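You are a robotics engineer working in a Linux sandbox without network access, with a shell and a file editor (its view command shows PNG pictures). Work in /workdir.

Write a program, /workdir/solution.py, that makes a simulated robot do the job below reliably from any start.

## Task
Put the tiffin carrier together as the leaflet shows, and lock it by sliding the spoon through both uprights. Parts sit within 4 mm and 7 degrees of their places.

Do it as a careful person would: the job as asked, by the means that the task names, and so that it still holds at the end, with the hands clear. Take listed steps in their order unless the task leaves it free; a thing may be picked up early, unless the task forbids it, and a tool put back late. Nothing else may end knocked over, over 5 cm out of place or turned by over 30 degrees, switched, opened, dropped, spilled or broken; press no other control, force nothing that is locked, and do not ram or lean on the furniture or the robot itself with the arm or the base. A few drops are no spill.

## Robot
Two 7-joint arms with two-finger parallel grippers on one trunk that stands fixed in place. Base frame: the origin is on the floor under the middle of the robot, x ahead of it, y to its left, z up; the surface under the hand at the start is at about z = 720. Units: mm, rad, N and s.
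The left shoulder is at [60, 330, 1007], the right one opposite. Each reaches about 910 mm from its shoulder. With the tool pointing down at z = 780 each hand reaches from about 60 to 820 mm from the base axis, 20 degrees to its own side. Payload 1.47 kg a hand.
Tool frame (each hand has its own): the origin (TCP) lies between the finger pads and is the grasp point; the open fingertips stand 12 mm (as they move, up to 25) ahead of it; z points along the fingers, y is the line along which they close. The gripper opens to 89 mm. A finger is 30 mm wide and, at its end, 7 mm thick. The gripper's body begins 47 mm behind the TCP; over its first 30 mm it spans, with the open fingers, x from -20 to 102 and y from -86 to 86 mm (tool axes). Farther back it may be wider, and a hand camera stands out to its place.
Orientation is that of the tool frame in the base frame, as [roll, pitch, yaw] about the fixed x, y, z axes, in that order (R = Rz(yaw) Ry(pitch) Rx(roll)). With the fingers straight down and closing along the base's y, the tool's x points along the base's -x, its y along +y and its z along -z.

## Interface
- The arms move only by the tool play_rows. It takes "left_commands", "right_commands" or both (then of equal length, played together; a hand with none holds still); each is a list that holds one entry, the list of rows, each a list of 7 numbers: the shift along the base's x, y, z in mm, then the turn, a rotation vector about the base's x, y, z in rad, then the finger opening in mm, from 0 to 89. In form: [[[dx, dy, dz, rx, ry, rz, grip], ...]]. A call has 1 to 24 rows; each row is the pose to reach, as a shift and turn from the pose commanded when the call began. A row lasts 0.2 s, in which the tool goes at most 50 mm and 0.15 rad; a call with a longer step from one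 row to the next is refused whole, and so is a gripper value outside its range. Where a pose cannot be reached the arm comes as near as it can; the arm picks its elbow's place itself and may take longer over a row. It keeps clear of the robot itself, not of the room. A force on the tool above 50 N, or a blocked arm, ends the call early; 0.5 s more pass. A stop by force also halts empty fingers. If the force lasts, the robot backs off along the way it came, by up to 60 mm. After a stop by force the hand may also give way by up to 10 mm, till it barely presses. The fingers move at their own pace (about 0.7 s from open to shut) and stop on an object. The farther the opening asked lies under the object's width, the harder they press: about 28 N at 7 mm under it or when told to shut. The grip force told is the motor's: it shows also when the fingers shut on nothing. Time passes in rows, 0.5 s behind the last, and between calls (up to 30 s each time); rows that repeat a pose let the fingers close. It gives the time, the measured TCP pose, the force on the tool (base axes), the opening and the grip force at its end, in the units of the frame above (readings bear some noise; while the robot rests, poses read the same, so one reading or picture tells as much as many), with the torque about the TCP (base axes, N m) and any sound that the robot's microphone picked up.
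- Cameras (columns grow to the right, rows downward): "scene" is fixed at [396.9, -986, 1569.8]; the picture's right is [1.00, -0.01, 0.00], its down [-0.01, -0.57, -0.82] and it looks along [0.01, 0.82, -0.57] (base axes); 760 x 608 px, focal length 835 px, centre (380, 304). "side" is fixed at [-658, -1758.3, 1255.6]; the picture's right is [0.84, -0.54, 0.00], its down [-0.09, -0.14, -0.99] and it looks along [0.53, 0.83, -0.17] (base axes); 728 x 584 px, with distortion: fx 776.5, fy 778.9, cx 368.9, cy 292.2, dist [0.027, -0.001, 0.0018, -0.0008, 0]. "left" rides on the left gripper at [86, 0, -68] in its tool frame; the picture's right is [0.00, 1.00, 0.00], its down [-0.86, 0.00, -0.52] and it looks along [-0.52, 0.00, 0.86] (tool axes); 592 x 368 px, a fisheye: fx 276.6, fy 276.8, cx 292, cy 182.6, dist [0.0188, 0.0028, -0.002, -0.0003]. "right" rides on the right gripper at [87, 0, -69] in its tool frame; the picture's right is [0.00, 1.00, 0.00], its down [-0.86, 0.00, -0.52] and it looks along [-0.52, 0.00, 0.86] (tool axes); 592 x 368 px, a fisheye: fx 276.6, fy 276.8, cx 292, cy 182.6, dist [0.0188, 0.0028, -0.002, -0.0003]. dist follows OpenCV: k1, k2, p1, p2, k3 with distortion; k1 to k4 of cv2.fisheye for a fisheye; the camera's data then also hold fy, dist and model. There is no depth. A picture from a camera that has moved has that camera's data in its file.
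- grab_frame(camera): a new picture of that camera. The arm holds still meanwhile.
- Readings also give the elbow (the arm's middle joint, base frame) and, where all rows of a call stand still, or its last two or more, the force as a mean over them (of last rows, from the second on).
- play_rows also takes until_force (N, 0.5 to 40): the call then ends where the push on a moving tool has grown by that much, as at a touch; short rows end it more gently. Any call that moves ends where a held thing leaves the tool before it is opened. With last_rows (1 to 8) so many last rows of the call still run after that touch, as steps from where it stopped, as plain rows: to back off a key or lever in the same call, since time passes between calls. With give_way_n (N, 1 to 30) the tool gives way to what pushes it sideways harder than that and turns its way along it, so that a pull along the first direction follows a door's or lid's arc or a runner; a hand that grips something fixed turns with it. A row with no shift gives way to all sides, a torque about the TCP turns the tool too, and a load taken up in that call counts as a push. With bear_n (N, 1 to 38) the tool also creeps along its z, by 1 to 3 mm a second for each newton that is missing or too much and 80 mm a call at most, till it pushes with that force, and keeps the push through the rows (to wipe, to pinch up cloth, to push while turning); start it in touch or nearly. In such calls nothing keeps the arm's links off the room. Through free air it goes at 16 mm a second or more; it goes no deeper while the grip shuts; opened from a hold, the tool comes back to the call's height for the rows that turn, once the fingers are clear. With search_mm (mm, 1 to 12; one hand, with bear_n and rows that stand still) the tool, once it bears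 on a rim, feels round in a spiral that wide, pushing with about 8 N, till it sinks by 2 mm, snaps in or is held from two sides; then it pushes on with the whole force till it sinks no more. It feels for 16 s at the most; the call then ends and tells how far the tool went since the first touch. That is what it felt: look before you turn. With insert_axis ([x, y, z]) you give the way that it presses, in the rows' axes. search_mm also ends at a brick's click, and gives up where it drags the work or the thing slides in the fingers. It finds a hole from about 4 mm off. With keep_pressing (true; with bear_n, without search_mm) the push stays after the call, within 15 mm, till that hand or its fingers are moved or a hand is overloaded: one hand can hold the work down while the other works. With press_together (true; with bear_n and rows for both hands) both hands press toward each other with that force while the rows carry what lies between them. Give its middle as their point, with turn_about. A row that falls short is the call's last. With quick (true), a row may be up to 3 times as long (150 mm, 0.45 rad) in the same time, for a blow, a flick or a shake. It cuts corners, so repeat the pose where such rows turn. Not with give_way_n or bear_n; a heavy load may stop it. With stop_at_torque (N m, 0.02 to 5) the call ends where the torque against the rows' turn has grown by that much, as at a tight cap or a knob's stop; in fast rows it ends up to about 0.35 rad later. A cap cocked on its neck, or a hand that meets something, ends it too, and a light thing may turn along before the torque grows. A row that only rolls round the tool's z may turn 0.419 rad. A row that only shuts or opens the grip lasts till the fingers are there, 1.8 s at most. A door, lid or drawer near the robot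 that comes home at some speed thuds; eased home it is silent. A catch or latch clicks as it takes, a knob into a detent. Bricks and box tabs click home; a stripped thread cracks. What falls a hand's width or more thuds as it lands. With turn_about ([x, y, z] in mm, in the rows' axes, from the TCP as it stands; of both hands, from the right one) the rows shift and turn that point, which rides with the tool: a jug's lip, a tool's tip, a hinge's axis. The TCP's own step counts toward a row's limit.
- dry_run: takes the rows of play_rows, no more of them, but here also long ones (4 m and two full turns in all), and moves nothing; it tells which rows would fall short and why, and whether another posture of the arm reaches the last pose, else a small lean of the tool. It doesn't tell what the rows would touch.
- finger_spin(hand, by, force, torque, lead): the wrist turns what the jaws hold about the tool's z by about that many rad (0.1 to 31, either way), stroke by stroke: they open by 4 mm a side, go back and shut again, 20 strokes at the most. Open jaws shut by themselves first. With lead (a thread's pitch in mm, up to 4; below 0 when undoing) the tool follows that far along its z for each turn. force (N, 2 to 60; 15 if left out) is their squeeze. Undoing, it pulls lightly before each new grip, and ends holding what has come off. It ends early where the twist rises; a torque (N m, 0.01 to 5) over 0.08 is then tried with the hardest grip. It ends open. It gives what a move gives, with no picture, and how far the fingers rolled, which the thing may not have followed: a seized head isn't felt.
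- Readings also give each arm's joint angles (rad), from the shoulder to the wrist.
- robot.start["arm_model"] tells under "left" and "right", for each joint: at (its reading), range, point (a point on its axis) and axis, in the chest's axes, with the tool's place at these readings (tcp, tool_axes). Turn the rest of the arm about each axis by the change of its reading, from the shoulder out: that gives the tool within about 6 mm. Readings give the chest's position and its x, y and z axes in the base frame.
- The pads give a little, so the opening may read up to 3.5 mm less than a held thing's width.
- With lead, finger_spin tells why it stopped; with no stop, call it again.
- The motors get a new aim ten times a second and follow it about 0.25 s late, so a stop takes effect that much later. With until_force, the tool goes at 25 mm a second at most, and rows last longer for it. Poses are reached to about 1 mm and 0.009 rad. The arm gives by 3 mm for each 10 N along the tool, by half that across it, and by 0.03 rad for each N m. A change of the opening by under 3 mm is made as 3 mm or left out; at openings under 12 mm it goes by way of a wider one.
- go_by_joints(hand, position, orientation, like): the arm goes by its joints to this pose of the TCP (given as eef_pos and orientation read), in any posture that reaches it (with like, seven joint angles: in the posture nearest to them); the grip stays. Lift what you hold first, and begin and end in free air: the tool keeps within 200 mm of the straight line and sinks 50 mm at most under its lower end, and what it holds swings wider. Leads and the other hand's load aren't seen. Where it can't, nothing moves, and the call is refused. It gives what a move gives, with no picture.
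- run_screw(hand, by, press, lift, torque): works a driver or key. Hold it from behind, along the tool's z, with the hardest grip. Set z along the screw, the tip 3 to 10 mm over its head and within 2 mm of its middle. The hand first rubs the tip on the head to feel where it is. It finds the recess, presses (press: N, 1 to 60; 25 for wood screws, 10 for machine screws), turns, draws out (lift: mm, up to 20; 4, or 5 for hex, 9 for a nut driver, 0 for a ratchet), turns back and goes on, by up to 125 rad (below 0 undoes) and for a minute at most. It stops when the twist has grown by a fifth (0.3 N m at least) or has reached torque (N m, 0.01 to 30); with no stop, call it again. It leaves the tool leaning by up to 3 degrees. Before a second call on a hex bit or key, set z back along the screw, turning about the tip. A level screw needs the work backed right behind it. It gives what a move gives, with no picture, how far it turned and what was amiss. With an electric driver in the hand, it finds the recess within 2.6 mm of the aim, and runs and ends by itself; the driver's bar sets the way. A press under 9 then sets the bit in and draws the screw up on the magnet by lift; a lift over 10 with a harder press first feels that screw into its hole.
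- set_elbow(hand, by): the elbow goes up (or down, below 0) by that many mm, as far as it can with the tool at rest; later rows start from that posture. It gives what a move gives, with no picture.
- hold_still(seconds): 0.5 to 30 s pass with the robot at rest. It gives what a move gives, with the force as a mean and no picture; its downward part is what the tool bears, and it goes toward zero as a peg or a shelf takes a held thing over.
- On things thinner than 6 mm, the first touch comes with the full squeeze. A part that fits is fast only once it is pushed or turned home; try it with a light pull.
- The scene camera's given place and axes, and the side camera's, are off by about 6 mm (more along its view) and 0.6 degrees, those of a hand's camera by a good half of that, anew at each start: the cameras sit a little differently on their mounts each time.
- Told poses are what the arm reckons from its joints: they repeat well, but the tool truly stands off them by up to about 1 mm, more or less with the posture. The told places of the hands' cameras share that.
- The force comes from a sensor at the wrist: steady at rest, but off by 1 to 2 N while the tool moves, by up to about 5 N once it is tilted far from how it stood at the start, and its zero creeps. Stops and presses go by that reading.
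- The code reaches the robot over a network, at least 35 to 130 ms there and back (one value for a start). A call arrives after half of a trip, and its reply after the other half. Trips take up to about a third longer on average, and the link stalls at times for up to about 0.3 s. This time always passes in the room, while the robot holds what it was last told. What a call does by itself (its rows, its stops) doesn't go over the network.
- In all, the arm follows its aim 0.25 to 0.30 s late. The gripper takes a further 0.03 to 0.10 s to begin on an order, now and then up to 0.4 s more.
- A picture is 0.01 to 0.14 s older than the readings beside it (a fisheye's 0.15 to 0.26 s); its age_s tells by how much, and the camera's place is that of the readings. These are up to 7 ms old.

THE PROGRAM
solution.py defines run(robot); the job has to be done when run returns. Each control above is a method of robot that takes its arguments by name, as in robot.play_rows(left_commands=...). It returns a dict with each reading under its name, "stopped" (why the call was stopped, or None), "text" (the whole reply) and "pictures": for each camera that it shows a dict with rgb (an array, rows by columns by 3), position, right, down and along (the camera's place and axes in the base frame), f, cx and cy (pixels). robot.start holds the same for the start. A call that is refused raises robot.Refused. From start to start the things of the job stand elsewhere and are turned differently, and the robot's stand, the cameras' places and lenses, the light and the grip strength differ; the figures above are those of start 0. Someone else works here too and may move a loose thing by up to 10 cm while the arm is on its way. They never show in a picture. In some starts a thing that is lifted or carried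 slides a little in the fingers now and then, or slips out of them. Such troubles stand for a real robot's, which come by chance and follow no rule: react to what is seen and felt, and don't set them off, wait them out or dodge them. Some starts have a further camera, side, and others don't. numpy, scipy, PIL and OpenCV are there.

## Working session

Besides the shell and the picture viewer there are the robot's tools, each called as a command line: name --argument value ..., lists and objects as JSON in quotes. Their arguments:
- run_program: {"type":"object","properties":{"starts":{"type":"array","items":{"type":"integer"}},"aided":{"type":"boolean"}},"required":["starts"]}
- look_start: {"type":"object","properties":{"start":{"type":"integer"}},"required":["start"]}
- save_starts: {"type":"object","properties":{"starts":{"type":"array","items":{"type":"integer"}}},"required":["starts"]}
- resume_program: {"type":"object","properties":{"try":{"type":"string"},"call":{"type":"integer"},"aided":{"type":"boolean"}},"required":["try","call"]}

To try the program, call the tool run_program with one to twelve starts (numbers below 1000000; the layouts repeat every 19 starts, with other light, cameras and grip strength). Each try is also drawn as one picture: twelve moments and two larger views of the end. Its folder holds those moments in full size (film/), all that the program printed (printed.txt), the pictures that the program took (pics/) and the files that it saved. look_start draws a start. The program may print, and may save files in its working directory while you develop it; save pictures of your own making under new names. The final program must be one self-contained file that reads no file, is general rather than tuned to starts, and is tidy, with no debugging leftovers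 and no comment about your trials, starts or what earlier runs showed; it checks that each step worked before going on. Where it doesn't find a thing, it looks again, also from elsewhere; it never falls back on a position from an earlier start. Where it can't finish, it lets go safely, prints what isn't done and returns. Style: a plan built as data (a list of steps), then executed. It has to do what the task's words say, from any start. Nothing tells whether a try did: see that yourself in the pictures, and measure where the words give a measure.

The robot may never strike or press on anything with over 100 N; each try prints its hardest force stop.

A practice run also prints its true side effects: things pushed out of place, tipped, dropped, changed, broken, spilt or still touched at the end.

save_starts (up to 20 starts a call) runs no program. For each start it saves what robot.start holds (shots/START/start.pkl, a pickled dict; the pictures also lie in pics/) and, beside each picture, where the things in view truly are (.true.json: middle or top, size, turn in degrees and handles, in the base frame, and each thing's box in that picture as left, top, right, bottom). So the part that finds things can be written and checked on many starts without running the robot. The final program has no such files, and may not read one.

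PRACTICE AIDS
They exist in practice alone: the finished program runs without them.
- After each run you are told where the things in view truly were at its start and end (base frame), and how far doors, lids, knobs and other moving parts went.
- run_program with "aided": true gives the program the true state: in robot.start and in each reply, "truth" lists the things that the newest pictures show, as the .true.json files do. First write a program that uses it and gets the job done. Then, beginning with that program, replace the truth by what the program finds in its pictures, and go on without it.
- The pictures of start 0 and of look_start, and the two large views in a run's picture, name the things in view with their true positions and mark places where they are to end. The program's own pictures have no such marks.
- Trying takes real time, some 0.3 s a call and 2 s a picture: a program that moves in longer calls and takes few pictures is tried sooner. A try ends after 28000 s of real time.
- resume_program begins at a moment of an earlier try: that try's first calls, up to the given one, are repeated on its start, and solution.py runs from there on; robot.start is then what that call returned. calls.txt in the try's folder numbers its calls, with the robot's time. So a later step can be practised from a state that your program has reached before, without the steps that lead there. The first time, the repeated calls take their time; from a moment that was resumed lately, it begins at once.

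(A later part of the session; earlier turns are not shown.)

```bash
cd /workdir && sed -n 1,345p src/e_job.py
```

```text
# ---------------------------------------------------------------- the job

@dataclass
class Step:
    """Bring a part home along a straight way. Places are in the frame's axes."""
    part: str
    home: tuple                         # of the part's origin
    way: tuple                          # from there outward
    clear: float                        # how far out the part is clear of the carrier
    stops: tuple                        # how far out it halts for a look; the last but one is past all uprights' edges
    seated: bool = True                 # whether its way ends against something
    hover: float = 0.0                  # how far above that way it is carried
    watched: bool = False               # whether the other hand watches it from the side


PLAN = [
    Step("deep tin", (0, 0, 3.7), (0, 0, 1), 207, (153, 135, 7)),
    Step("medium tin", (0, 0, 59.8), (0, 0, 1), 151, (107, 89, 7)),
    Step("shallow tin", (0, 0, 105.7), (0, 0, 1), 105, (71, 53, 7)),
    Step("lid", (0, 0, 141.8), (0, 0, 1), 69, (58, 40, 7)),
    Step("handle", (0, 0, 150.5), (0, 0, 1), 60, (32, 14, 7)),
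    Step("spoon", (17.9, 0, 175.6), (1, 0, 0), 165, (146, 133, 25, 14, 5), seated=False, hover=2.6, watched=True),
]

SURVEY = {"left": [(400, 430, 3.9), (520, 330, 2.1), (480, 130, 5.1)],      # x, y and yaw of the tool
          "right": [(400, -300, 2.4), (520, -200, 4.2), (480, 0, 1.2)]}
WORKSPACE, BACKGROUND = (200, 950, -480, 720), (520, 950, -480, 480)        # x0, x1, y0, y1
ATTEMPTS = 30
DETOUR = 100                            # the cost of a hold that has to be changed on the way
STEEPEST = 0.8                          # how far a tool may slant near the table
SLIDES = [pose((x, 0, z), (0, pivot, 0)) for pivot in (0, -0.06, 0.06, -0.15, 0.15, -0.3, 0.3)     # in the tool's axes
          for x, z in ((0, 0), (-5, 0), (5, 0), (0, 5), (0, 11), (0, 17), (0, 24))]
SLIDES += [pose(turn=(0, pivot, twist)) for pivot in (0, -0.08, 0.08) for twist in (-0.2, -0.1, 0.1, 0.2)]
SLIDES += [rolled(roll) for roll in (-0.24, -0.12, 0.12, 0.24)]
DROOP = pose(turn=(0, 0.12, 0))         # by which a long load may sink in the fingers
TILTS = [pose(turn=turn) for turn in ((0, 0, 0), (0.2, 0, 0), (-0.2, 0, 0), (0, 0.2, 0), (0, -0.2, 0))]
MEETING_PLACES = [level((x, y, TABLE + 370), yaw) @ rolled(roll) for x in (400, 480, 560) for y in (-150, 0, 150)
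                  for yaw in np.arange(12) * np.pi / 6 for roll in np.arange(24) * np.pi / 12]
CONVINCING = 0.37                       # the least merit of a fit that is believed


class Job:
    def __init__(self, robot):
        self.hands = [Hand(robot, name) for name in ("left", "right")]
        self.hand = self.hands[0]       # the one at work
        self.loose = make_parts()       # by name; a part leaves when it is home
        self.frame = self.loose.pop("frame")
        self.carrier = replace(self.frame, name="carrier")      # the frame with all that is on it
        self.seat = np.zeros(3)         # how far its top part stands off its axis, reckoned on the low side
        self.spoon_rest, self.leaflet = Part("spoon rest", spoon_rest_shape()), make_leaflet()
        self.first_places = []          # where the things stood at the beginning
        self.step = self.part = None    # the step in hand and its part
        self.misses = Counter()         # by hand and grasp, how often it has failed on the part as that lies now

    def partner(self, hand):
        return self.hands[hand is self.hands[0]]

    @property
    def idle(self):
        return self.partner(self.hand)

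    def use(self, hand):
        self.hand = hand
        self.idle.park()

    def others(self, part):
        """The things on the table besides the part and the load."""
        loads = [hand.held for hand in self.hands]
        return [thing for thing in (self.carrier, self.spoon_rest, self.leaflet, *self.loose.values())
                if thing is not part and thing not in loads and thing.pose is not None]

    def room(self, T):
        """How far the step's part is from the other things when it is at T."""
        points = apply(T, self.part.bulk)
        return min(thing.shape.clearance(apply(inv(thing.pose), points)) for thing in self.others(self.part))

    def blockers(self, part):
        """A function that tells what may hide the part in a view."""
        fixtures = (self.spoon_rest, self.leaflet)
        things = [(thing.shape, thing.pose) for thing in self.others(part) if thing not in fixtures]
        return lambda view: view.own + things + (view.load if part is not self.hand.held else [])

    def turns(self):
        """The turns about the frame's axis at which the step can be done."""
        return max(self.frame.twins(np.eye(4)), self.part.twins(np.eye(4)), key=len)

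    def place(self, turn, out):
        """The part's pose so far out on its way."""
        return self.carrier.pose @ turn @ level(np.add(self.step.home, np.multiply(self.step.way, out)))

    def progress(self, T):
        """For the part at T: its turn, how far out it is, and its distance and angle off its way."""
        turn = min(self.turns(), key=lambda turn: norm(difference(self.place(turn, 0), T)[3:]))
        out = apply(inv(self.place(turn, 0)), T[:3, 3]) @ self.step.way
        off = difference(T, self.place(turn, out))
        return turn, out, norm(off[:3]), norm(off[3:]) if self.part.period else tilt_of(T)

    def way_left(self):
        """How far the load is from home."""
        return self.progress(self.hand.load)[1]

    def in_carrier(self, T):
        _, out, distance, _ = self.progress(T)
        return -20 < out < self.step.clear and distance < 40

    # ------------------------------------------------------------ looking

    def tour(self, shift=(0, 0, 0)):
        """Pictures of the whole table, by hand. A hand with a load goes last."""
        views = {}
        for hand in sorted(self.hands, key=lambda hand: bool(hand.held)):
            self.use(hand)
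            hand.grip, views[hand] = hand.grip if hand.held else 89, []
            for place in np.add(SURVEY[hand.name], shift):
                hand.travel(pointing_down((*place[:2], TABLE + 340), place[2]))
                views[hand].append(hand.picture())
        return views

    def survey(self):
        """Calibrate the cameras and find all parts."""
        things, views = [self.carrier, *self.loose.values()], self.tour()
        for hand in self.hands:
            find_fingers(hand, views[hand])
        for thing in things:
            self.spot(thing, sum(views.values(), []), WORKSPACE)
        landmarks = [(thing.shape, thing.pose, self.blockers(thing)) for thing in things if thing.pose is not None]
        for hand in self.hands:
            calibrate(hand, views[hand], landmarks, (2, 1.5, 1, 1, 1))
        for thing in things:
            if not self.spot(thing, sum(views.values(), [])):
                self.hunt(thing)
        self.spot(self.leaflet, sum(views.values(), []), BACKGROUND)
        self.first_places = np.array([thing.pose[:2, 3] for thing in things])
        self.spoon_rest.pose = self.loose["spoon"].pose

    def search(self, part, views, region):
        """(handicap, fit) for the places in the region where the part may be; the unlikelier has to fit better."""
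        blockers = self.blockers(part)
        fits = [(0.01, search_lying(part, lie, views, blockers, region)) for lie in part.lies]
        if part is self.part and inside(region, self.carrier.pose):
            guesses = [self.place(turn, out) @ tilt for turn in self.turns()[:2] for tilt in TILTS
                       for out in np.arange(-6, self.step.clear - 8, 6)]
            fits.append((0.03, best_of(loose_fits(part.shape, guesses, views, blockers, 4))))
            on_top = [part.lies[0].lifted(self.step.home[2] + out) for out in (0, 6) if part.round_plan]
            fits += [(0.04, search_lying(part, lie, views, blockers, around(self.carrier.pose, 60))) for lie in on_top]
        if part is self.part and part.pickups and len(views) > 1:
            fits.append((0.05, search_leaning(part, views, blockers, region)))
        floor = TABLE - (6 if part.profile else 2.5)
        return [(handicap, f) for handicap, f in fits if f.shown.min() > 8 and part.lowest(f.pose) > floor]

    def spot(self, part, views, region=None):
        """Update the part's pose if the views show it there or, with a region, anywhere in that."""
        fits = self.search(part, views, region) if region else []
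        if part.pose is not None:
            spread = ON_TABLE if part.lies_flat() and not part.fallen else PERCHED
            fits.append((0, fit(part.shape, part.pose, views, self.blockers(part), spread)))
        if part is self.part:           # it cannot be on the table under the carrier
            fits = [(handicap, f) for handicap, f in fits
                    if f.pose[2, 3] > TABLE + 1.5 or gap(f.pose, self.carrier.pose) > 60]
        doubt, found = cheapest((handicap - f.merit, f.pose) for handicap, f in fits)
        if doubt > -CONVINCING:
            return False
        if part.profile:                # a flat part's roll does not show
            found = unrolled(found)
        before = found if part.pose is None else part.pose
        part.pose = min(part.twins(found), key=lambda T: norm(difference(T, before)[3:]))
        return True

    def find(self, part):
        """Look for a part where it should be, then around there, then everywhere."""
        carrier, part.face_up = self.carrier, False
        if part.fallen:
            views = [view for turn in (-1.6, 1.6) for view in self.study(part, self.hand.over(part.pose, turn))]
        else:
            views = self.study(part, self.hand.aim)
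        if inside(around(part.pose, 150), carrier.pose):
            if not self.spot(carrier, views):
                self.spot(carrier, views, around(carrier.pose))
        if not part.fallen and self.spot(part, views):
            return
        if not self.spot(part, views, around(part.pose, 250)):
            self.hunt(part)
        if not self.hand.held:
            self.use(min(self.hands, key=lambda hand: norm(hand.shoulder - part.pose[:3, 3])))
            lengthwise = self.hand.over(part.pose, wrap(yaw_of(part.pose) - self.hand.bearing(part.pose), np.pi))
            views += self.study(part, lengthwise)
            if not self.spot(part, views[-2:], around(part.pose, 60)):
                raise Setback(f"the {part.name} is not where it seemed to be")
            part.face_up = bool(part.profile) and self.rests_on_bowl(part, views)

    def rests_on_bowl(self, part, views):
        """Whether the spoon lies free on the table with the rim of its bowl clearly above that."""
        found = fit(part.shape, part.pose, views, self.blockers(part), LOOSE)
        rim = apply(found.pose, np.array([BOWL_X, 0, 0]))[2] - TABLE
        return found.merit > 0.5 and 2.5 < rim < 10 and self.room(part.pose) > 3

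    def hunt(self, part):
        """Search the whole table for the part, each time from other places."""
        for shift in ((-40, 50, 0.3), (40, -50, -0.3)):
            views = sum(self.tour(shift).values(), [])
            if part is self.part:
                self.spot(self.carrier, views, WORKSPACE)
            if self.spot(part, views, WORKSPACE):
                return
        raise Stuck(f"the {part.name} cannot be found")

    def vantages(self, part, near):
        """The tool poses to the two sides of near from which the part shows best."""
        hand, blockers, across = self.hand, self.blockers(part), turned(yaw_of(near))

        def worth(tool):
            camera = Camera(hand, tool)
            own_eye = apply(inv(part.pose), camera.pose[:3, 3])
            points, tangents, weights, _ = part.shape.outline(own_eye)
            weights = weights * camera.sees(apply(part.pose, points), blockers(camera))
            weights *= norm(np.cross(tangents, unit(own_eye - points)), axis=1) / norm(own_eye - points, axis=1)
            return min(weights[points[:, 0] > 0].sum(), weights[points[:, 0] < 0].sum()) / (1 + hand.strain(tool) / 20)

        centre = pose(part.pose[:3, 3], rotvec(near)) if hand.held else pointing_down(part.pose[:3, 3], yaw_of(near))
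        return [max((hand.aloft(pose(apply(across, np.array([x, side * y, 0]))) @ centre)
                     for x in (-50, 10, 70) for y in (60, 110, 160)), key=worth) for side in (-1, 1)]

    def study(self, part, near):
        """Pictures of the part from both sides of near."""
        views = []
        for tool in sorted(self.vantages(part, near), key=lambda T: gap(T, self.hand.aim)):
            self.hand.travel(tool)
            views += self.look()
        return views

    def side_view(self):
        view, hand = self.idle.picture(), self.hand
        view.own.append((hand_shape(hand.opening, whole=True), hand.tool))
        view.load = [(hand.held.shape, hand.load)]
        return view

    def look(self, just_taken=False):
        """The working hand's picture, and the other's if it is watching. They tell how the load sits."""
        views = [self.hand.picture()]
        if self.hand.held:
            views += [] if self.idle.parked else [self.side_view()]
            self.measure_hold(views, just_taken)
        return views

    def measure_hold(self, views, just_taken):
        hand, part, watched = self.hand, self.hand.held, len(views) > 1
        blockers, hold = self.blockers(part), hand.hold @ rolled(hand.cant)
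        spread = SLID if just_taken or watched else SNUG
        kept = fit(part.shape, hand.tool @ hold, views, blockers, spread, (2, 1.5, 1, 1))
        slid = loose_fits(part.shape, [hand.tool @ slide @ hold for slide in SLIDES], views, blockers, 4)
        bar = max(kept.merit + (0.01 if watched else 0.1), CONVINCING)
        best = best_of([kept] + [f for f in slid if f.merit > bar and f.evidence > kept.evidence])
        if hand.awry or best.best_share < 0.27:
            raise Setback(f"the {part.name} cannot be made out in the fingers")
        if just_taken or watched or part.shift(hand.tool @ hold, best.pose) > 2.5:
            hand.note_hold(best.pose)
        for view in views:
            view.load = [(part.shape, hand.load)]

    def align(self, views):
        """Refine the carrier's pose by all of its edges, then by the frame's own."""
        carrier, blockers, reaches = self.carrier, self.blockers(self.carrier), (1.5, 1, 1, 1)
        carrier.pose = fit(carrier.shape, carrier.pose, views, blockers, ON_TABLE, reaches).pose
        stack = [(carrier.shape, carrier.pose)]
        frame = fit(self.frame.shape, carrier.pose, views, lambda view: blockers(view) + stack, ON_TABLE, reaches)
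        if frame.seen > 120:
            carrier.pose = frame.pose

    def check_carrier(self, views):
        carrier = self.carrier
        now = fit(carrier.shape, carrier.pose, views, self.blockers(carrier), (3, 3, 0.02, 1e-4, 1e-4, 0.01))
        if now.seen > 35 and (now.best_share < 0.27 or gap(now.pose, carrier.pose) > 4 / len(views)):
            raise Setback("the carrier has moved")

    def post_watcher(self, tools):
        """Bring the idle hand to the side of the load's way, if there is room, and take its bearings by the carrier."""
        watcher, carrier = self.idle, self.carrier
        cost, post = self.best_post(self.hand, tools)
        if cost < np.inf and watcher.can_follow([post]):
            watcher.grip = 89
            watcher.travel(post)
            seen = fit(carrier.shape, carrier.pose, [self.side_view()], self.blockers(carrier), SHIFTED)
            if seen.merit < 0.3:
                raise Setback("the carrier has moved")
            watcher.tool = carrier.pose @ inv(seen.pose) @ watcher.tool

    # ------------------------------------------------------------ choosing

    def crowding(self, hand, tools, grasp):
        """What it costs that the arm, open for this grasp, comes near other things at these tool poses."""
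        if max(map(slant_of, tools)) > STEEPEST:
            return np.inf
        body = hand_shape(grasp.opening, whole=True)
        points = np.vstack([apply(thing.pose, thing.bulk) for thing in self.others(self.part)])
        room = min(body.clearance(apply(inv(T), points[norm(points - T[:3, 3], axis=1) < 240])) for T in tools)
        tall, forearm = points[points[:, 2] > TABLE + 120], np.vstack([hand.forearm(T) for T in tools])
        room = min(room, cdist(tall, forearm).min(initial=np.inf) - FOREARM_RADIUS)
        return np.inf if room < 1 else max(16 - room, 0) ** 2 / 12

    def best_post(self, hand, tools):
        """(cost, tool pose) of the partner's best place for a side view while the hand is at these tool poses."""
        watcher, carrier, busy = self.partner(hand), self.carrier, hand.footprint(tools)

        def cost(post):
            way = [pose(share * difference(watcher.rest, post)[:3]) @ post for share in (0, 0.2, 0.4, 0.6)]
            room = norm(watcher.footprint(way)[:, None] - busy, axis=-1).min()
            slant = np.cos(yaw_of(post) - yaw_of(carrier.pose))
            return np.inf if room < 150 else watcher.strain(post) + 8 * slant ** 2 + (max(220 - room, 0) / 30) ** 2

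        posts = [pointing_down(apply(level(carrier.pose[:3, 3], yaw), np.array([distance, 0, 310])), yaw, lean)
                 for yaw in np.arange(0, 2 * np.pi, 0.2) for distance, lean in ((130, -0.45), (180, -0.6))]
        return cheapest((cost(post), post) for post in posts)

    def easiest_turn(self, hand, hold):
        """(cost, turn) of the easiest way to bring the part home with this hold."""
        best = np.inf, None
        for turn in self.turns():
            tools = [self.place(turn, out) @ inv(hold) for out in np.linspace(0, self.step.clear, 4)]
            cost = max(map(hand.strain, tools))
            if cost < best[0]:
                cost += self.crowding(hand, tools, self.part.grasps[0])
            if cost < best[0] and self.step.watched:
                drooped = self.place(turn, self.step.clear) @ inv(DROOP @ hold)
                cost += 15 * np.isinf(hand.strain(drooped)) + min(self.best_post(hand, tools)[0], 25)
            best = cheapest([best, (cost, turn)])
        return best

    def direct_cost(self, hand, grasp):
        """What it costs to bring the part home with this grasp."""
        return self.easiest_turn(hand, inv(grasp.carrying))[0] if grasp in self.part.grasps else np.inf

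    def choose_grasp(self):
        """Choose a hand and its grasp; return the turn to the part's twin on which it is used."""
        part, options = self.part, []
        grasps = [*part.pickups, *(() if part.fallen and part.profile else part.grasps),
                  *(part.presses if part.lowest(part.pose) < TABLE + 10 else ())]
        detours = {hand: DETOUR + min(self.direct_cost(self.partner(hand), part.grasps[0]), 30) for hand in self.hands}
        for hand, grasp in itertools.product(self.hands, grasps):
            onward = None
            for twin in part.twins(np.eye(4)):
                tools = [raised(part.pose @ twin @ grasp.closing, height) for height in (0, 35, 70, 140, 210)]
                cost = grasp.cost + max(map(hand.strain, tools[:3]))
                cost += 10 * self.misses[hand, grasp] + (hand is not self.hand)
```

```bash
cd /workdir && sed -n 345,690p src/e_job.py
```

```text
                cost += 10 * self.misses[hand, grasp] + (hand is not self.hand)
                if cost < np.inf and lowest_point(tools[0], grasp.opening) + grasp.deeper > TABLE + 0.4:
                    onward = min(self.direct_cost(hand, grasp), detours[hand]) if onward is None else onward
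                    options.append((cost + onward + self.crowding(hand, tools, grasp), hand, grasp, twin))
        for _, hand, grasp, twin in affordable(options, 12):
            closing = part.pose @ twin @ grasp.closing
            self.use(hand)
            if hand.can_follow([hand.aloft(hand.aim), hand.aloft(closing), closing]):
                hand.grasp = grasp
                return twin
        raise Setback(f"the {part.name} cannot be reached")

    def free_places(self, turns=8):
        """Level poses on bare table, among or before the places where the things stood."""
        ground = Delaunay(np.vstack([self.first_places, self.first_places * (0, 1) + (380, 0)]))
        spots = np.mgrid[WORKSPACE[0]:WORKSPACE[1]:20, WORKSPACE[2]:WORKSPACE[3]:20].reshape(2, -1).T
        taken = np.vstack([apply(thing.pose, thing.bulk)[:, :2] for thing in self.others(self.part)])
        return [level((*spot, TABLE), yaw) for spot in spots[ground.find_simplex(spots) >= 0]
                if norm(taken - spot, axis=1).min() > 85 for yaw in np.arange(turns) * 2 * np.pi / turns]

    def meeting_cost(self, own, other):
        """What it costs that the working and the idle hand meet at these tool poses, each from its own side."""
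        hand, idle, slants = self.hand, self.idle, np.array([slant_of(own), slant_of(other)])
        if slants.max() > 1.7 or hand.side * (hand.wrist(own) - idle.wrist(other))[1] < 150:
            return np.inf
        over_carrier = max(250 - gap(at_height(own, TABLE), self.carrier.pose), 0)
        strain = hand.strain(own) + max(idle.strain(other), idle.strain(drawn_back(other, 90)))
        return strain + 4 * slants @ slants + (over_carrier / 60) ** 2

    # ------------------------------------------------------------ handling

    def reach_for(self):
        """Bring a hand to the part, ready to close on it or press it. Returns the pose of the twin that is meant."""
        twin = self.choose_grasp()
        hand, grasp, part, planned = self.hand, self.hand.grasp, self.part, self.part.pose

        def closing():
            return part.pose @ twin @ grasp.closing

        self.misses[hand, grasp] += 1
        hand.grip = grasp.opening
        hand.travel(closing())
        hand.feel_to(hand.within_reach(raised(closing(), 65)))
        if not self.spot(part, self.look(), around(part.pose)):
            raise Setback(f"the {part.name} is not where it was")
        if part.shift(planned, part.pose) > 18:
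            self.misses.clear()
            raise Setback(f"the {part.name} has moved")
        hand.feel_to(raised(closing(), 50))
        hand.feel_to(raised(closing(), 2 + grasp.deeper / 3 if grasp.deeper else 0), touch=4)
        if not self.spot(part, self.look()) or gap(closing(), hand.tool) > 5 + grasp.deeper / 2:
            raise Setback(f"the {part.name} is not between the fingers")
        if grasp.deeper:
            hand.go(raised(closing(), 3))
            if not hand.go(drawn_back(closing(), -grasp.deeper), step=1, touch=3):
                hand.go(drawn_back(hand.aim, -1))
        else:
            hand.go(closing())
        return part.pose @ twin

    def pick_up(self, T):
        hand, part = self.hand, self.part
        hand.take(part, T)
        self.misses.clear()
        part.fallen = bool(part.profile) and hand.grasp in part.pickups and not part.face_up
        if not self.in_carrier(hand.load):
            hand.go(raised(hand.aim, 25), step=10)
        self.look(just_taken=True)

    def drag(self):
        """Drag the part, on which the shut fingers are pressing, to a place with room to pick it up."""
        hand, part = self.hand, self.part
        shifts = [difference(T, part.pose)[:3] * (1, 1, 0) for T in self.free_places(1)]
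        options = [(norm(shift) / 10 + hand.strain(pose(shift) @ hand.aim), shift)
                   for shift in shifts if norm(shift) > 30]
        least = min(self.room(part.pose), 8) - 0.5
        for _, shift in affordable(options, 80):
            way = [pose(share * shift) for share in np.linspace(0.1, 1, 10)]
            rooms, tools = [self.room(T @ part.pose) for T in way], [T @ hand.aim for T in way]
            if min(rooms) > least and rooms[-1] > 8 and self.crowding(hand, tools, hand.grasp) < np.inf:
                hand.go(tools[-1], touch=10)
                part.pose, part.fallen = way[-1] @ part.pose, True
                break
        hand.go(raised(hand.aim, 35))

    def meet(self, offers):
        """Bring the load before the idle hand, in the air.

        An offer begins with a cost and that hand's tool pose in the load's frame; the hand halts short of
        that pose. Returns the offer that was taken, or None if the hands cannot meet.
        """
        hand, idle, grip = self.hand, self.idle, inv(self.hand.hold)
        options = [(offer[0] + self.meeting_cost(T @ grip, T @ offer[1]), T, offer)
                   for offer in affordable(offers, 6) for T in MEETING_PLACES]
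        for _, T, offer in affordable(options, 40):
            own, other = T @ grip, T @ offer[1]
            if not hand.can_follow([hand.aloft(hand.aim), own]):
                continue
            hand.travel(own)
            if idle.can_follow([drawn_back(other, 90), other]):
                idle.grip = 89
                idle.travel(drawn_back(other, 90))
                return offer
        return None

    def tell_side(self):
        """Show a flat load edge-on to the idle hand, to learn which of its sides is the upper one."""
        hand, part = self.hand, self.part
        edge_on = [rolled(roll) @ pointing_down((BOWL_X - 20, 0, 20), 0) for roll in (-np.pi / 2, np.pi / 2)]
        if not self.meet([(0, tool) for tool in edge_on]):
            raise Stuck(f"the {part.name} cannot be shown to the other hand")
        views = self.look()
        upright, flipped = (fit(part.profile, hand.load @ rolled(roll), views[1:], self.blockers(part), SLID)
                            for roll in (0, np.pi))
        if flipped.merit > upright.merit:
            hand.hold = hand.hold @ rolled(np.pi)
        part.fallen = False
        self.idle.park()

    def hand_over(self):
        """Pass the load to the other hand. False if the hold does not allow that."""
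        giver, taker, part = self.hand, self.idle, self.part
        body, offers = apply(inv(giver.hold), hand_shape(giver.grasp.opening, whole=True).bulk()), []
        for grasp, twin in itertools.product([*part.grasps, *part.pickups], part.twins(np.eye(4))):
            tool = drawn_back(twin @ grasp.closing, -grasp.deeper)
            if hand_shape(grasp.opening, whole=True).clearance(apply(inv(tool), body)) > 8:
                offers.append((grasp.cost + min(self.direct_cost(taker, grasp), DETOUR), tool, grasp, twin))
        offer = self.meet(offers)
        if not offer:
            return False
        _, tool, taker.grasp, twin = offer
        taker.grip = taker.grasp.opening
        for distance in (45, 0):
            self.look()
            taker.feel_to(drawn_back(giver.load @ tool, distance), touch=4)
        taker.take(part, giver.load @ twin)
        self.hand = taker
        giver.release()
        self.withdraw()
        self.look(just_taken=True)
        return True

    def withdraw(self):
        """Take the idle hand away from the working one."""
        idle = self.idle
        if gap(idle.aim, self.hand.aim) < 150:
            idle.release()
            idle.go(idle.within_reach(drawn_back(idle.aim, 70)), step=10)
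        idle.park()

    def approach(self):
        """Make sure of the carrier's place; return the turn to use and the pictures."""
        hand, carrier, expected = self.hand, self.carrier, self.carrier.pose
        turn = self.easiest_turn(hand, hand.hold)[1]
        views = self.study(carrier, self.place(turn, self.step.clear) @ inv(hand.hold))
        if not (self.spot(carrier, views[-1:], around(expected)) and self.spot(carrier, views)):
            self.find(carrier)
            raise Setback("the carrier is not where it was")
        if gap(carrier.pose, expected) > 10:
            raise Setback("the carrier is not where it was")
        cost, turn = self.easiest_turn(hand, hand.hold)
        if cost == np.inf:
            raise Setback(f"the {self.part.name} has slid too far to be brought home")
        return turn, views

    def thread(self):
        """Bring the load from stop to stop, looking at each and feeling its way between them."""
        hand, step = self.hand, self.step
        turn, views = self.approach()

        def tool(out):
            nesting = self.part.round_plan and out <= step.stops[-1]
            offset = self.carrier.pose[:3, :3] @ self.seat * nesting + step.hover * UP
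            return pose(offset) @ self.place(turn, out) @ inv(hand.hold)

        def look_and_correct(out):
            latest = self.look()
            self.check_carrier(latest)
            if out >= step.stops[0]:
                views.append(latest[0])
                self.align(views)
            if np.abs(difference(tool(out), hand.aim) * (1, 1, 1, 100, 100, 100)).max() > 0.4:
                hand.feel_to(tool(out), step=2, touch=4)

        hand.travel(tool(step.clear))
        hand.feel_to(tool(step.clear))
        if step.watched:
            self.post_watcher([tool(out) for out in np.linspace(0, step.clear, 4)])
        outward = self.place(turn, 0)[:3, :3] @ step.way
        for out, end in zip((step.clear, *step.stops), step.stops):
            look_and_correct(out)
            if out - end > 20:
                hand.feel_to(tool(end), touch=4)
                continue
            before = hand.force()
            if not hand.go(tool(end), step=1.5, touch=3) or (hand.force() - before) @ outward > 1.0:
                raise Setback(f"the {step.part} has met an upright")
        look_and_correct(step.stops[-1])

    def slide(self, end, **how):
        """Move the load along its way, from where it is, till it is that far out. False after a touch."""
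        turn, out, _, _ = self.progress(self.hand.load)
        shift = self.place(turn, end)[:3, 3] - self.place(turn, out)[:3, 3]
        return self.hand.go(pose(shift) @ self.hand.aim, **how)

    def insert(self):
        hand, step = self.hand, self.step
        _, out, distance, angle = self.progress(hand.load)
        if not (-20 < out < step.stops[-2] + 2 and distance < 4 and angle < 0.09):
            self.back_off()
            self.thread()
        end, allowance = (-4, 4.5) if step.seated else (0, 2.5)
        touched = not self.slide(end, step=1, touch=3)
        if touched and step.seated and 1.5 < self.way_left() < 8:
            self.slide(end, step=1, touch=8)
        if touched and self.way_left() > allowance:
            self.look()                 # the load may have slid since the last look
            if self.way_left() > allowance:
                raise Setback(f"the {step.part} has stopped {self.way_left():.0f} mm short")
        self.let_go(hand.load)

    def let_go(self, T):
        """Leave the load at T."""
        self.part.pose = T
        self.hand.release()
        self.hand.feel_to(raised(self.hand.aim, 35))

    def put_down(self, places):
        """Put the load down at the easiest of these places. False if none will do."""
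        hand, grip = self.hand, inv(self.hand.hold)
        options = [(hand.strain(T @ grip) + gap(T, self.carrier.pose) / 30, T) for T in places]
        cost, place = cheapest((cost + self.crowding(hand, [T @ grip], hand.grasp), T)
                               for cost, T in affordable(options, 80))
        if cost == np.inf:
            return False
        hand.travel(place @ grip)
        if hand.go(hand.within_reach(raised(place @ grip, 40)), touch=4):
            hand.go(raised(place @ grip, -30), step=1.5, touch=3)
        self.let_go(place)
        return True

    def set_aside(self):
        """Put the load down as it was laid out, within easy reach. False if the hold does not allow that."""
        return self.put_down([self.spoon_rest.pose] if self.part.lies[0].height else self.free_places())

    def get_rid(self):
        """Put the load down on bare table, however it sits in the fingers."""
        tools = [pointing_down(T[:3, 3] + 50 * UP, yaw_of(T)) for T in self.free_places()]
        if not self.put_down([tool @ self.hand.hold for tool in tools]):
            raise Stuck(f"there is no room to put the {self.part.name} down")
        self.part.fallen = True

    def back_off(self):
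        """Rise clear of everything, with the load if there is one."""
        hand = self.hand
        if not hand.held:
            hand.release()
        elif self.in_carrier(hand.load):
            with contextlib.suppress(OutOfReach):
                self.slide(self.step.clear, touch=10)
            if self.way_left() < self.step.stops[0] - 2:
                raise Setback(f"the {self.part.name} is caught in the carrier")
        with contextlib.suppress(OutOfReach):
            hand.go(hand.aloft(hand.aim))
        for hand in (self.idle, self.hand):
            with contextlib.suppress(OutOfReach):
                self.withdraw()
            if hand.cramped:
                hand.unwind()

    def take_stock(self):
        """See what has become of the part. True if it is home."""
        hand, part = self.hand, self.part
        self.back_off()
        if hand.held:
            try:
                self.look()
                return False
            except Setback:
                self.get_rid()
        self.find(part)
        part.fallen &= not self.in_carrier(part.pose)
        _, out, distance, angle = self.progress(part.pose)
        return abs(out) < 2.8 and distance < 3.8 and angle < 0.09

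    def advance(self):
        """Take the part and bring it home or, if the hold does not allow that, prepare a better one."""
        if not self.hand.held:
            found = self.reach_for()
            if self.hand.grasp in self.part.presses:
                return self.drag()
            self.pick_up(found)
        if self.part.fallen:
            self.tell_side()
        if self.hand.grasp in self.part.grasps and self.easiest_turn(self.hand, self.hand.hold)[0] < np.inf:
            self.insert()
        elif not (self.set_aside() or self.hand_over()):
            self.get_rid()

    def carry_out(self, step):
        """Each round but the first begins by checking what the one before has achieved."""
        self.step, self.part = step, self.loose[step.part]
        for attempt in range(ATTEMPTS):
            try:
                if attempt and self.take_stock():
                    return self.add_to_carrier()
                self.advance()
            except Setback as setback:
                print(f"Setback: {setback}.")
        raise Stuck(f"the {step.part} would not go home")

    def add_to_carrier(self):
        part, carrier, height = self.loose.pop(self.step.part), self.carrier, self.step.home[2]
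        if self.step.seated:
            self.seat = 0.7 * np.clip(apply(inv(carrier.pose), part.pose[:3, 3]), -2.3, 2.3) * (1, 1, 0)
            rim = [Lie(part.lies[0].lifted(height).plan[:1])]
            self.carrier = replace(carrier, shape=carrier.shape.joined(part.shape, self.seat + height * UP),
                                   lies=rim if part.round_plan else carrier.lies)

    def leave(self):
        """Put down what is still held and clear the hands."""
        self.hand = max(self.hands, key=lambda hand: (bool(hand.held), hand is self.hand))
        self.back_off()
        if self.hand.held and (self.hand.awry or not self.set_aside()):
            self.get_rid()
        self.hand.park()


def run(robot):
    job, left = Job(robot), list(PLAN)
    try:
        job.survey()
        while left:
            job.carry_out(left[0])
            print(f"The {left.pop(0).part} is in place.")
    except (Stuck, Setback, robot.Refused) as reason:
        print(f"Stopping: {reason}. Not done: {', '.join(step.part for step in left)}.")
    for _ in range(3):
        try:
            return job.leave()
        except (Stuck, Setback, robot.Refused) as reason:
            print(f"The hands are not clear: {reason}.")
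```

```bash
cd /workdir && cat dev/t_replay.py dev/t_fall.py dev/hook.py; ls runs | tail -30
```

```text
# replay the measuring of the hold over recorded views; prints errors against the truth
import sys,re; sys.path.insert(0,'/workdir/dev')
from t_fall import *
DZ={'spoon':-1.6,'lid':13,'handle':36.3,'deep tin':31,'medium tin':26,'shallow tin':21}
def episodes(f,names):
    eps=[]; cur=None; step=None
    for l in open(f):
        if 'STEP' in l: step=l.split('STEP ')[1].strip()
        if '=== grasp' in l or 'handed over True' in l or '=== side' in l or '=== meet' in l: cur=None
        m=re.search(r'hold \[([\d, ]+)\] (.*?) kept .* err \[(\S+) (\S+) (\S+)\] yaw (\S+)',l)
        if m and step in names:
            if cur is None: cur=[]; eps.append((step,cur))
            cur.append((list(map(int,m[1].split(','))),[float(m[k]) for k in (3,4,5,6)]))
    return eps
def replay(R,step,ep,verbose=False):
    out=[]; job=job_at(R,ep[0][0][0],step); r=R.rec[ep[0][0][0]]; hand=job.hand; hold=r['hold']; cant=0.0
    hand.grasp=Grasp(None,None,0,0,(0,99)); part=job.part; R.parts[step]=part
    for k,(ids,old) in enumerate(ep):
        r=R.rec[ids[0]]; job.carrier.pose=r['carrier']
        if r['hand']!=hand.name: break
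        for n,p in job.loose.items(): p.pose=r['loose'][n]
        views=[R.view(i) for i in ids]; job.idle.held=None; hand.hold,hand.cant=hold,cant
        for v in views: v.load=[(part.shape,hand.load)]
        for v in views[1:]: v.own.append((hand_shape(hand.opening,whole=True),hand.tool))
        try: job.measure_hold(views,k==0); ok=True
        except Setback: ok=False
        hold,cant=hand.hold,hand.cant; t=[t for t in r['truth'] if step.split()[0] in t['name']]
        if not t: continue
        T=hand.load; e=np.r_[apply(T,np.array([0,0,DZ[step]]))-t[0]['centre'],np.degrees(wrap(yaw_of(T)-np.radians(t[0]['yaw']),part.period or 1e-9))]
        out.append((ids,ok,e,np.array(old),np.degrees(cant),t[0]['tilt']))
        if verbose: print('  ',ids,ok,e,np.array(old),'cant %.0f tilt %s'%(np.degrees(cant),t[0]['tilt']),flush=True)
    return out
if __name__=='__main__':
    names=sys.argv[1].split(','); allr=[]
    for pat in sys.argv[2:]:
        for f in sorted(glob.glob(f'runs/{pat}*/log.txt')):
            R=Run(f.split('/')[1])
            for step,ep in episodes(f,names):
                o=replay(R,step,ep,len(sys.argv)==3 and '_' in pat)
                if not o: continue
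                new=np.array([[norm(x[2][:3]),abs(x[2][3])] for x in o]); old=np.array([[norm(x[3][:3]),abs(x[3][3])] for x in o]); allr.append(np.c_[new,old,[len(x[0]) for x in o]])
                print(f[5:-8],step,o[0][0],len(o),'fails',sum(not x[1] for x in o),'max new',new.max(0),'old',old.max(0),'cant %.0f'%max(abs(x[4]) for x in o),flush=True)
    a=np.vstack(allr)
    for n in (1,2):
        b=a[a[:,4]==n]
        if len(b): print(n,'views',len(b),'median',np.median(b,0),'90%',np.percentile(b,90,axis=0),'>4mm',(b[:,0]>4).sum(),(b[:,2]>4).sum())
# offline: find fallen parts in recorded views
import sys; sys.path.insert(0,'/workdir/dev')
from rv import *
def job_at(R,i,name):
    job=Job(Fake(R.start)); job.hands=[R.hands['left'],R.hands['right']]; r=R.rec[i]; job.hand=R.hands[r['hand']]
    for st in PLAN:
        job.step=st
        if st.part==name: break
        job.carrier.pose=job.loose[st.part].pose=np.eye(4); job.add_to_carrier()
    job.carrier.pose=r['carrier']
    for k,p in job.loose.items(): p.pose=r['loose'][k]
    job.spoon_rest.pose=[q for q in R.rec if q['held']][0]['loose']['spoon']; job.part=job.loose[name]
    return job
if __name__=='__main__':
  ims=[]
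  for a in sys.argv[1:]:
    run,name,ids=a.split(':'); ids=list(map(int,ids.split(',')))
    R=Run(run); job=job_at(R,ids[0],name); views=[R.view(i) for i in ids]; p=job.part; t0=time.process_time()
    t=[t for t in R.rec[ids[0]]['truth'] if name in t['name']]
    fits=[f for _,f in job.search(p,views,around(p.pose,250))]
    print(a,'true',t and (t[0]['centre'],t[0]['yaw'],t[0]['tilt']),'%.0fs'%(time.process_time()-t0))
    for f in fits: print('   %.2f'%f.merit,f.confirmed/(f.shown+3),f.shown,None if f.pose is None else (f.pose[:3,3],np.degrees(Rotation.from_matrix(f.pose[:3,:3]).as_euler('xyz'))))
    b=best_of(fits)
    ims+=[lab(draw(v,[(p.shape,b.pose)],1,job.blockers(p)),i) for v,i in zip(views[:2],ids)]
  mont(ims,2)


# ======== debug hook (dev builds only)
import pickle as _pk, time as _tm, traceback as _tb, base64 as _b64, zlib as _z
_LOG=[]; _S={'t':0,'job':None,'truth':None,'n':0,'rel':None,'ck':{}}
_RESUME=None
def _f(a,n=1): return '['+' '.join('%.*f'%(n,v) for v in a)+']'
def _say(*a): _LOG.append(('say','%d %.0fs '%(_S['n'],_S['t'])+' '.join(map(str,a))))
_print=print
def print(*a): _print(*a); _say('PRINT',*a)
_DZ={'leaflet':133,'spoon':-1.6,'lid':13,'handle':36.3,'carrier':99,'deep tin':31,'medium tin':26,'shallow tin':21}
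def _true(name):
    key={'carrier':'frame'}.get(name,name).split()[0]
    for t in _S['truth'] or []:
        if key in t['name']: return t
def _err(part,T):
    t=_true(part.name)
    if not t: return ''
    c=apply(T,np.array([0,96*(part.name=='leaflet'),_DZ[part.name]]))
    return 'err %s yaw %.1f tilt %.1f/%s'%(_f(c-t['centre']),np.degrees(wrap(yaw_of(T)-np.radians(t['yaw']),part.period or 1e-9)),np.degrees(tilt_of(T)),t['tilt'])
class _Robot:
    def __init__(s,r,start): s.r=r; s.start=start; s.Refused=r.Refused
    def __getattr__(s,n):
        def call(**k):
            _S['n']+=1
            try: r=getattr(s.r,n)(**k)
            except s.Refused as e: _say('REFUSED',n,e); raise
            _S['t']=r.get('time',_S['t'])
            if r.get('truth'): _S['truth']=r.get('truth')
            if n=='go_by_joints': _say('joints',r[k['hand']+'_joint angles'])
            if n=='dry_run' and 'short' in r['text']: _say('dry',r['text'][:200])
            if n in('play_rows','hold_still'):
                j=_S['job']; h=[x for x in ('left','right') if x+'_commands' in k]; h=h[0] if h else j.hand.name
                extra=[l[:90] for l in r['text'].split('\n') if l and not l.startswith(('time','left_','right_','chest','left joints','head pan','right joints','stopped in row','truth'))]
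                if r['stopped'] or extra or n=='hold_still': _say(n,(r['stopped'] or '')[:70],extra,_f(r[h+'_eef_pos']),'F',_f(r[h+'_wrist_force'],2),'w',r[h+'_grip_width'])
                t=j.part and r.get('truth') and _true(j.part.name)
                if t:
                    T=pose(r[h+'_eef_pos'],Rotation.from_euler('xyz',r[h+'_orientation']).as_rotvec())
                    held=j.hand and j.hand.held
                    rel=np.r_[apply(inv(T),np.array(t['centre'])) if held else t['centre'],np.degrees(wrap(np.radians(t['yaw'])-(yaw_of(T) if held else 0))),t['tilt']]
                    if _S['rel'] is None or np.abs(rel-_S['rel']).max()>1.9:
                        _S['rel']=rel; _say('   TRUE',j.part.name,'in tool' if held else 'at',_f(rel),t['foot_top_z'],'tool',_f(T[:3,3],0),'w',r[h+'_grip_width'])
            return r
        return call
_picture=Hand.picture
def _pic(s):
    v=_picture(s); j=_S['job']; v.index=sum(e[0]=='view' for e in _LOG)
    _LOG.append(('view',dict(i=v.index,hand=s.name,tool=v.tool,mount=s.mount,opening=s.opening,held=s.held and s.held.name,hold=s.hold,truth=_S['truth'],jpg=cv2.imencode('.png',v.rgb)[1],loose={k:p.pose for k,p in j.loose.items()},carrier=j.carrier.pose)))
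    return v
Hand.picture=_pic
_fit=fit
def fit(shape,start,views,*a,**k):
    f=_fit(shape,start,views,*a,**k); _S.setdefault('fits',[]).append(f); return f
def _ff(f): return '%.2f%s%d'%(f.merit,_f(f.confirmed/(f.shown+3),2),f.seen)
def _wrap(name,after):
    old=getattr(Job,name)
    def new(s,*a,**k):
        _S['fits']=[]; _S['hold']=s.hand.hold
        try: r=old(s,*a,**k)
        except Setback:
            _say(name,'raised',[_ff(f) for f in _S['fits'][-4:]]); raise
        after(s,r,*a,**k); return r
    setattr(Job,name,new)
def _best(): return ' '.join(_ff(f) for f in sorted(_S['fits'],key=lambda f:-f.merit)[:2])
_wrap('spot',lambda s,r,p,views,region=None:_say('spot',p.name,[v.index for v in views],r,' '.join('%d:'%(100*h)+_ff(f) for h,f in (_S['cands'] if region else [])),'last',_ff(_S['fits'][-1]) if _S['fits'] else '',*((_f(p.pose[:3,3]),'%.1f'%np.degrees(yaw_of(p.pose)),_err(p,p.pose)) if p.pose is not None else ())))
_wrap('measure_hold',lambda s,r,v,j:_say('hold',[w.index for w in v],s.hand.held.name,'kept',_ff(_S['fits'][0]),'slid',_ff(max(_S['fits'][1:],key=lambda f:f.merit)),'NEW' if s.hand.hold is not _S['hold'] else '',_f(s.hand.hold[:3,3]),_f(np.degrees(rotvec(pose(turn=(np.pi,0,0))@s.hand.hold))),'cant %.0f'%np.degrees(s.hand.cant),'w',s.hand.opening,_err(s.hand.held,s.hand.load)))
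_wrap('align',lambda s,r,views:_say('align',_best(),_f(s.carrier.pose[:2,3]),'%.1f'%np.degrees(yaw_of(s.carrier.pose)),_err(s.carrier,s.carrier.pose)))
_wrap('check_carrier',lambda s,r,v:_say('check',[w.index for w in v],_best(),_f(difference(_S['fits'][-1].pose,s.carrier.pose)[:2])))
_wrap('post_watcher',lambda s,r,t:_say('watcher',_f(s.idle.aim[:3,3]),'%.0f'%np.degrees(yaw_of(s.idle.aim)),_best(),_S['fits'] and _f(difference(_S['fits'][-1].pose,s.carrier.pose)*(1,1,1,57,57,57))))
def _truly(s):
    t,c=_true(s.part.name),_true('carrier')
    return 'TRULY %s yaw %.0f tilt %s'%(_f(apply(inv(level(np.array(c['centre'])-99*UP,np.radians(c['yaw']))),np.array(t['centre'])-_DZ[s.part.name]*UP)),np.degrees(wrap(np.radians(t['yaw']-c['yaw']),np.pi)),t['tilt']) if t and c else ''
_wrap('take_stock',lambda s,r:s.hand.held or _say('home',s.part.name,r,_f(s.progress(s.part.pose)[1:],2),_truly(s)))
_wrap('choose_grasp',lambda s,r:_say('=== grasp',s.part.name,s.hand.name,_f(s.hand.grasp.closing[:3,3]),_f(s.hand.grasp.closing[:3,2],2),_f(s.hand.grasp.closing[:3,0],2),'twin %.0f'%np.degrees(yaw_of(r))))
_wrap('meet',lambda s,r,o:_say('=== meet',r is not None,*[(h.name,_f(h.tool[:3,3],0),'z',_f(h.tool[:3,2],2),'x',_f(h.tool[:3,0],2)) for h in (s.hand,s.idle)]))
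_wrap('tell_side',lambda s,r:_say('=== side',[_ff(f) for f in _S['fits'][-2:]],_err(s.part,s.hand.load)))
_wrap('hand_over',lambda s,r:_say('=== handed over',r,s.hand.name,_err(s.part,s.hand.load)))
_wrap('rests_on_bowl',lambda s,r,p,v:_say('=== face up',r,_best(),'rim %.1f'%(apply(_S['fits'][-1].pose,np.array([BOWL_X,0,0]))[2]-720),_err(p,p.pose)))
_wrap('drag',lambda s,r:_say('=== dragged to',_f(s.part.pose[:3,3]),_err(s.part,s.part.pose)))
_wrap('put_down',lambda s,r,p:_say('=== put down',r,_f(s.part.pose[:3,3])))
_unwind=Hand.unwind
def _unwound(s): _say('=== unwind',s.name); _unwind(s); _say('=== unwound',_f(s.tool[:3,3]))
Hand.unwind=_unwound
_cand=Job.search
def _cands(s,*a): _S['cands']=_cand(s,*a); return _S['cands']
Job.search=_cands
_let=Job.let_go
def _let_go(s,T): _say('let go',_f((inv(s.carrier.pose)@s.hand.load)[:3,3]),_truly(s)); _let(s,T)
Job.let_go=_let_go
_carry=Job.carry_out
def _carry_out(s,step):
    _S['ck'][step.part]=dict(n=_S['n'],hands=[{k:getattr(h,k) for k in ('mount','aim','grip','tool','opening','joints')} for h in s.hands],hand=s.hands.index(s.hand),loose={k:p.pose for k,p in s.loose.items()},carrier=s.carrier.pose,first=s.first_places,rest=s.spoon_rest.pose,seat=s.seat)
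    _say('######## STEP',step.part); _carry(s,step)
Job.carry_out=_carry_out
_init=Job.__init__
def _new(s,r): _init(s,r); _S['job']=s
Job.__init__=_new
_run=run
def run(robot):
    start=robot.start
    if _RESUME:
        start,name,ck=_pk.loads(_z.decompress(_b64.b64decode(_RESUME))); _S['n']=ck['n']
        def survey(s):
            for h,d in zip(s.hands,ck['hands']): h.__dict__.update(d)
            for k,T in ck['loose'].items(): s.loose[k].pose=T
            s.hand=s.hands[ck['hand']]; s.carrier.pose=ck['carrier']; s.first_places=ck['first'] if 'rest' in ck else np.array([T[:2,3] for T in ck['first'].values()]); s.spoon_rest.pose=ck['rest'] if 'rest' in ck else ck['first']['spoon']; s.seat=ck.get('seat',np.zeros(3))
        done=[]
        while PLAN[0].part!=name: done.append(PLAN.pop(0))
        def survey2(s):
            for st in done: s.step=st; s.carrier.pose=s.loose[st.part].pose=np.eye(4); s.add_to_carrier()
            survey(s)
        Job.survey=survey2
    t0=_tm.process_time()
    try: _run(_Robot(robot,start))
    except Exception: print(_tb.format_exc())
    finally:
        _say('cpu %.0f'%(_tm.process_time()-t0))
        open('log.txt','w').write('\n'.join(e[1] for e in _LOG if e[0]=='say')+'\n')
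        _pk.dump(({k:v for k,v in start.items()},[e[1] for e in _LOG if e[0]=='view']),open('views.pkl','wb'))
        _pk.dump(_S['ck'],open('ck.pkl','wb'))
021_start137
021_start138
021_start139
022_start140
022_start141
022_start142
022_start143
022_start144
022_start145
022_start146
022_start147
022_start148
022_start149
022_start150
022_start151
023_start142
024_start142
025_start142
026_start152
026_start153
026_start154
026_start155
026_start156
026_start157
026_start158
026_start159
026_start160
026_start161
026_start162
026_start163
```

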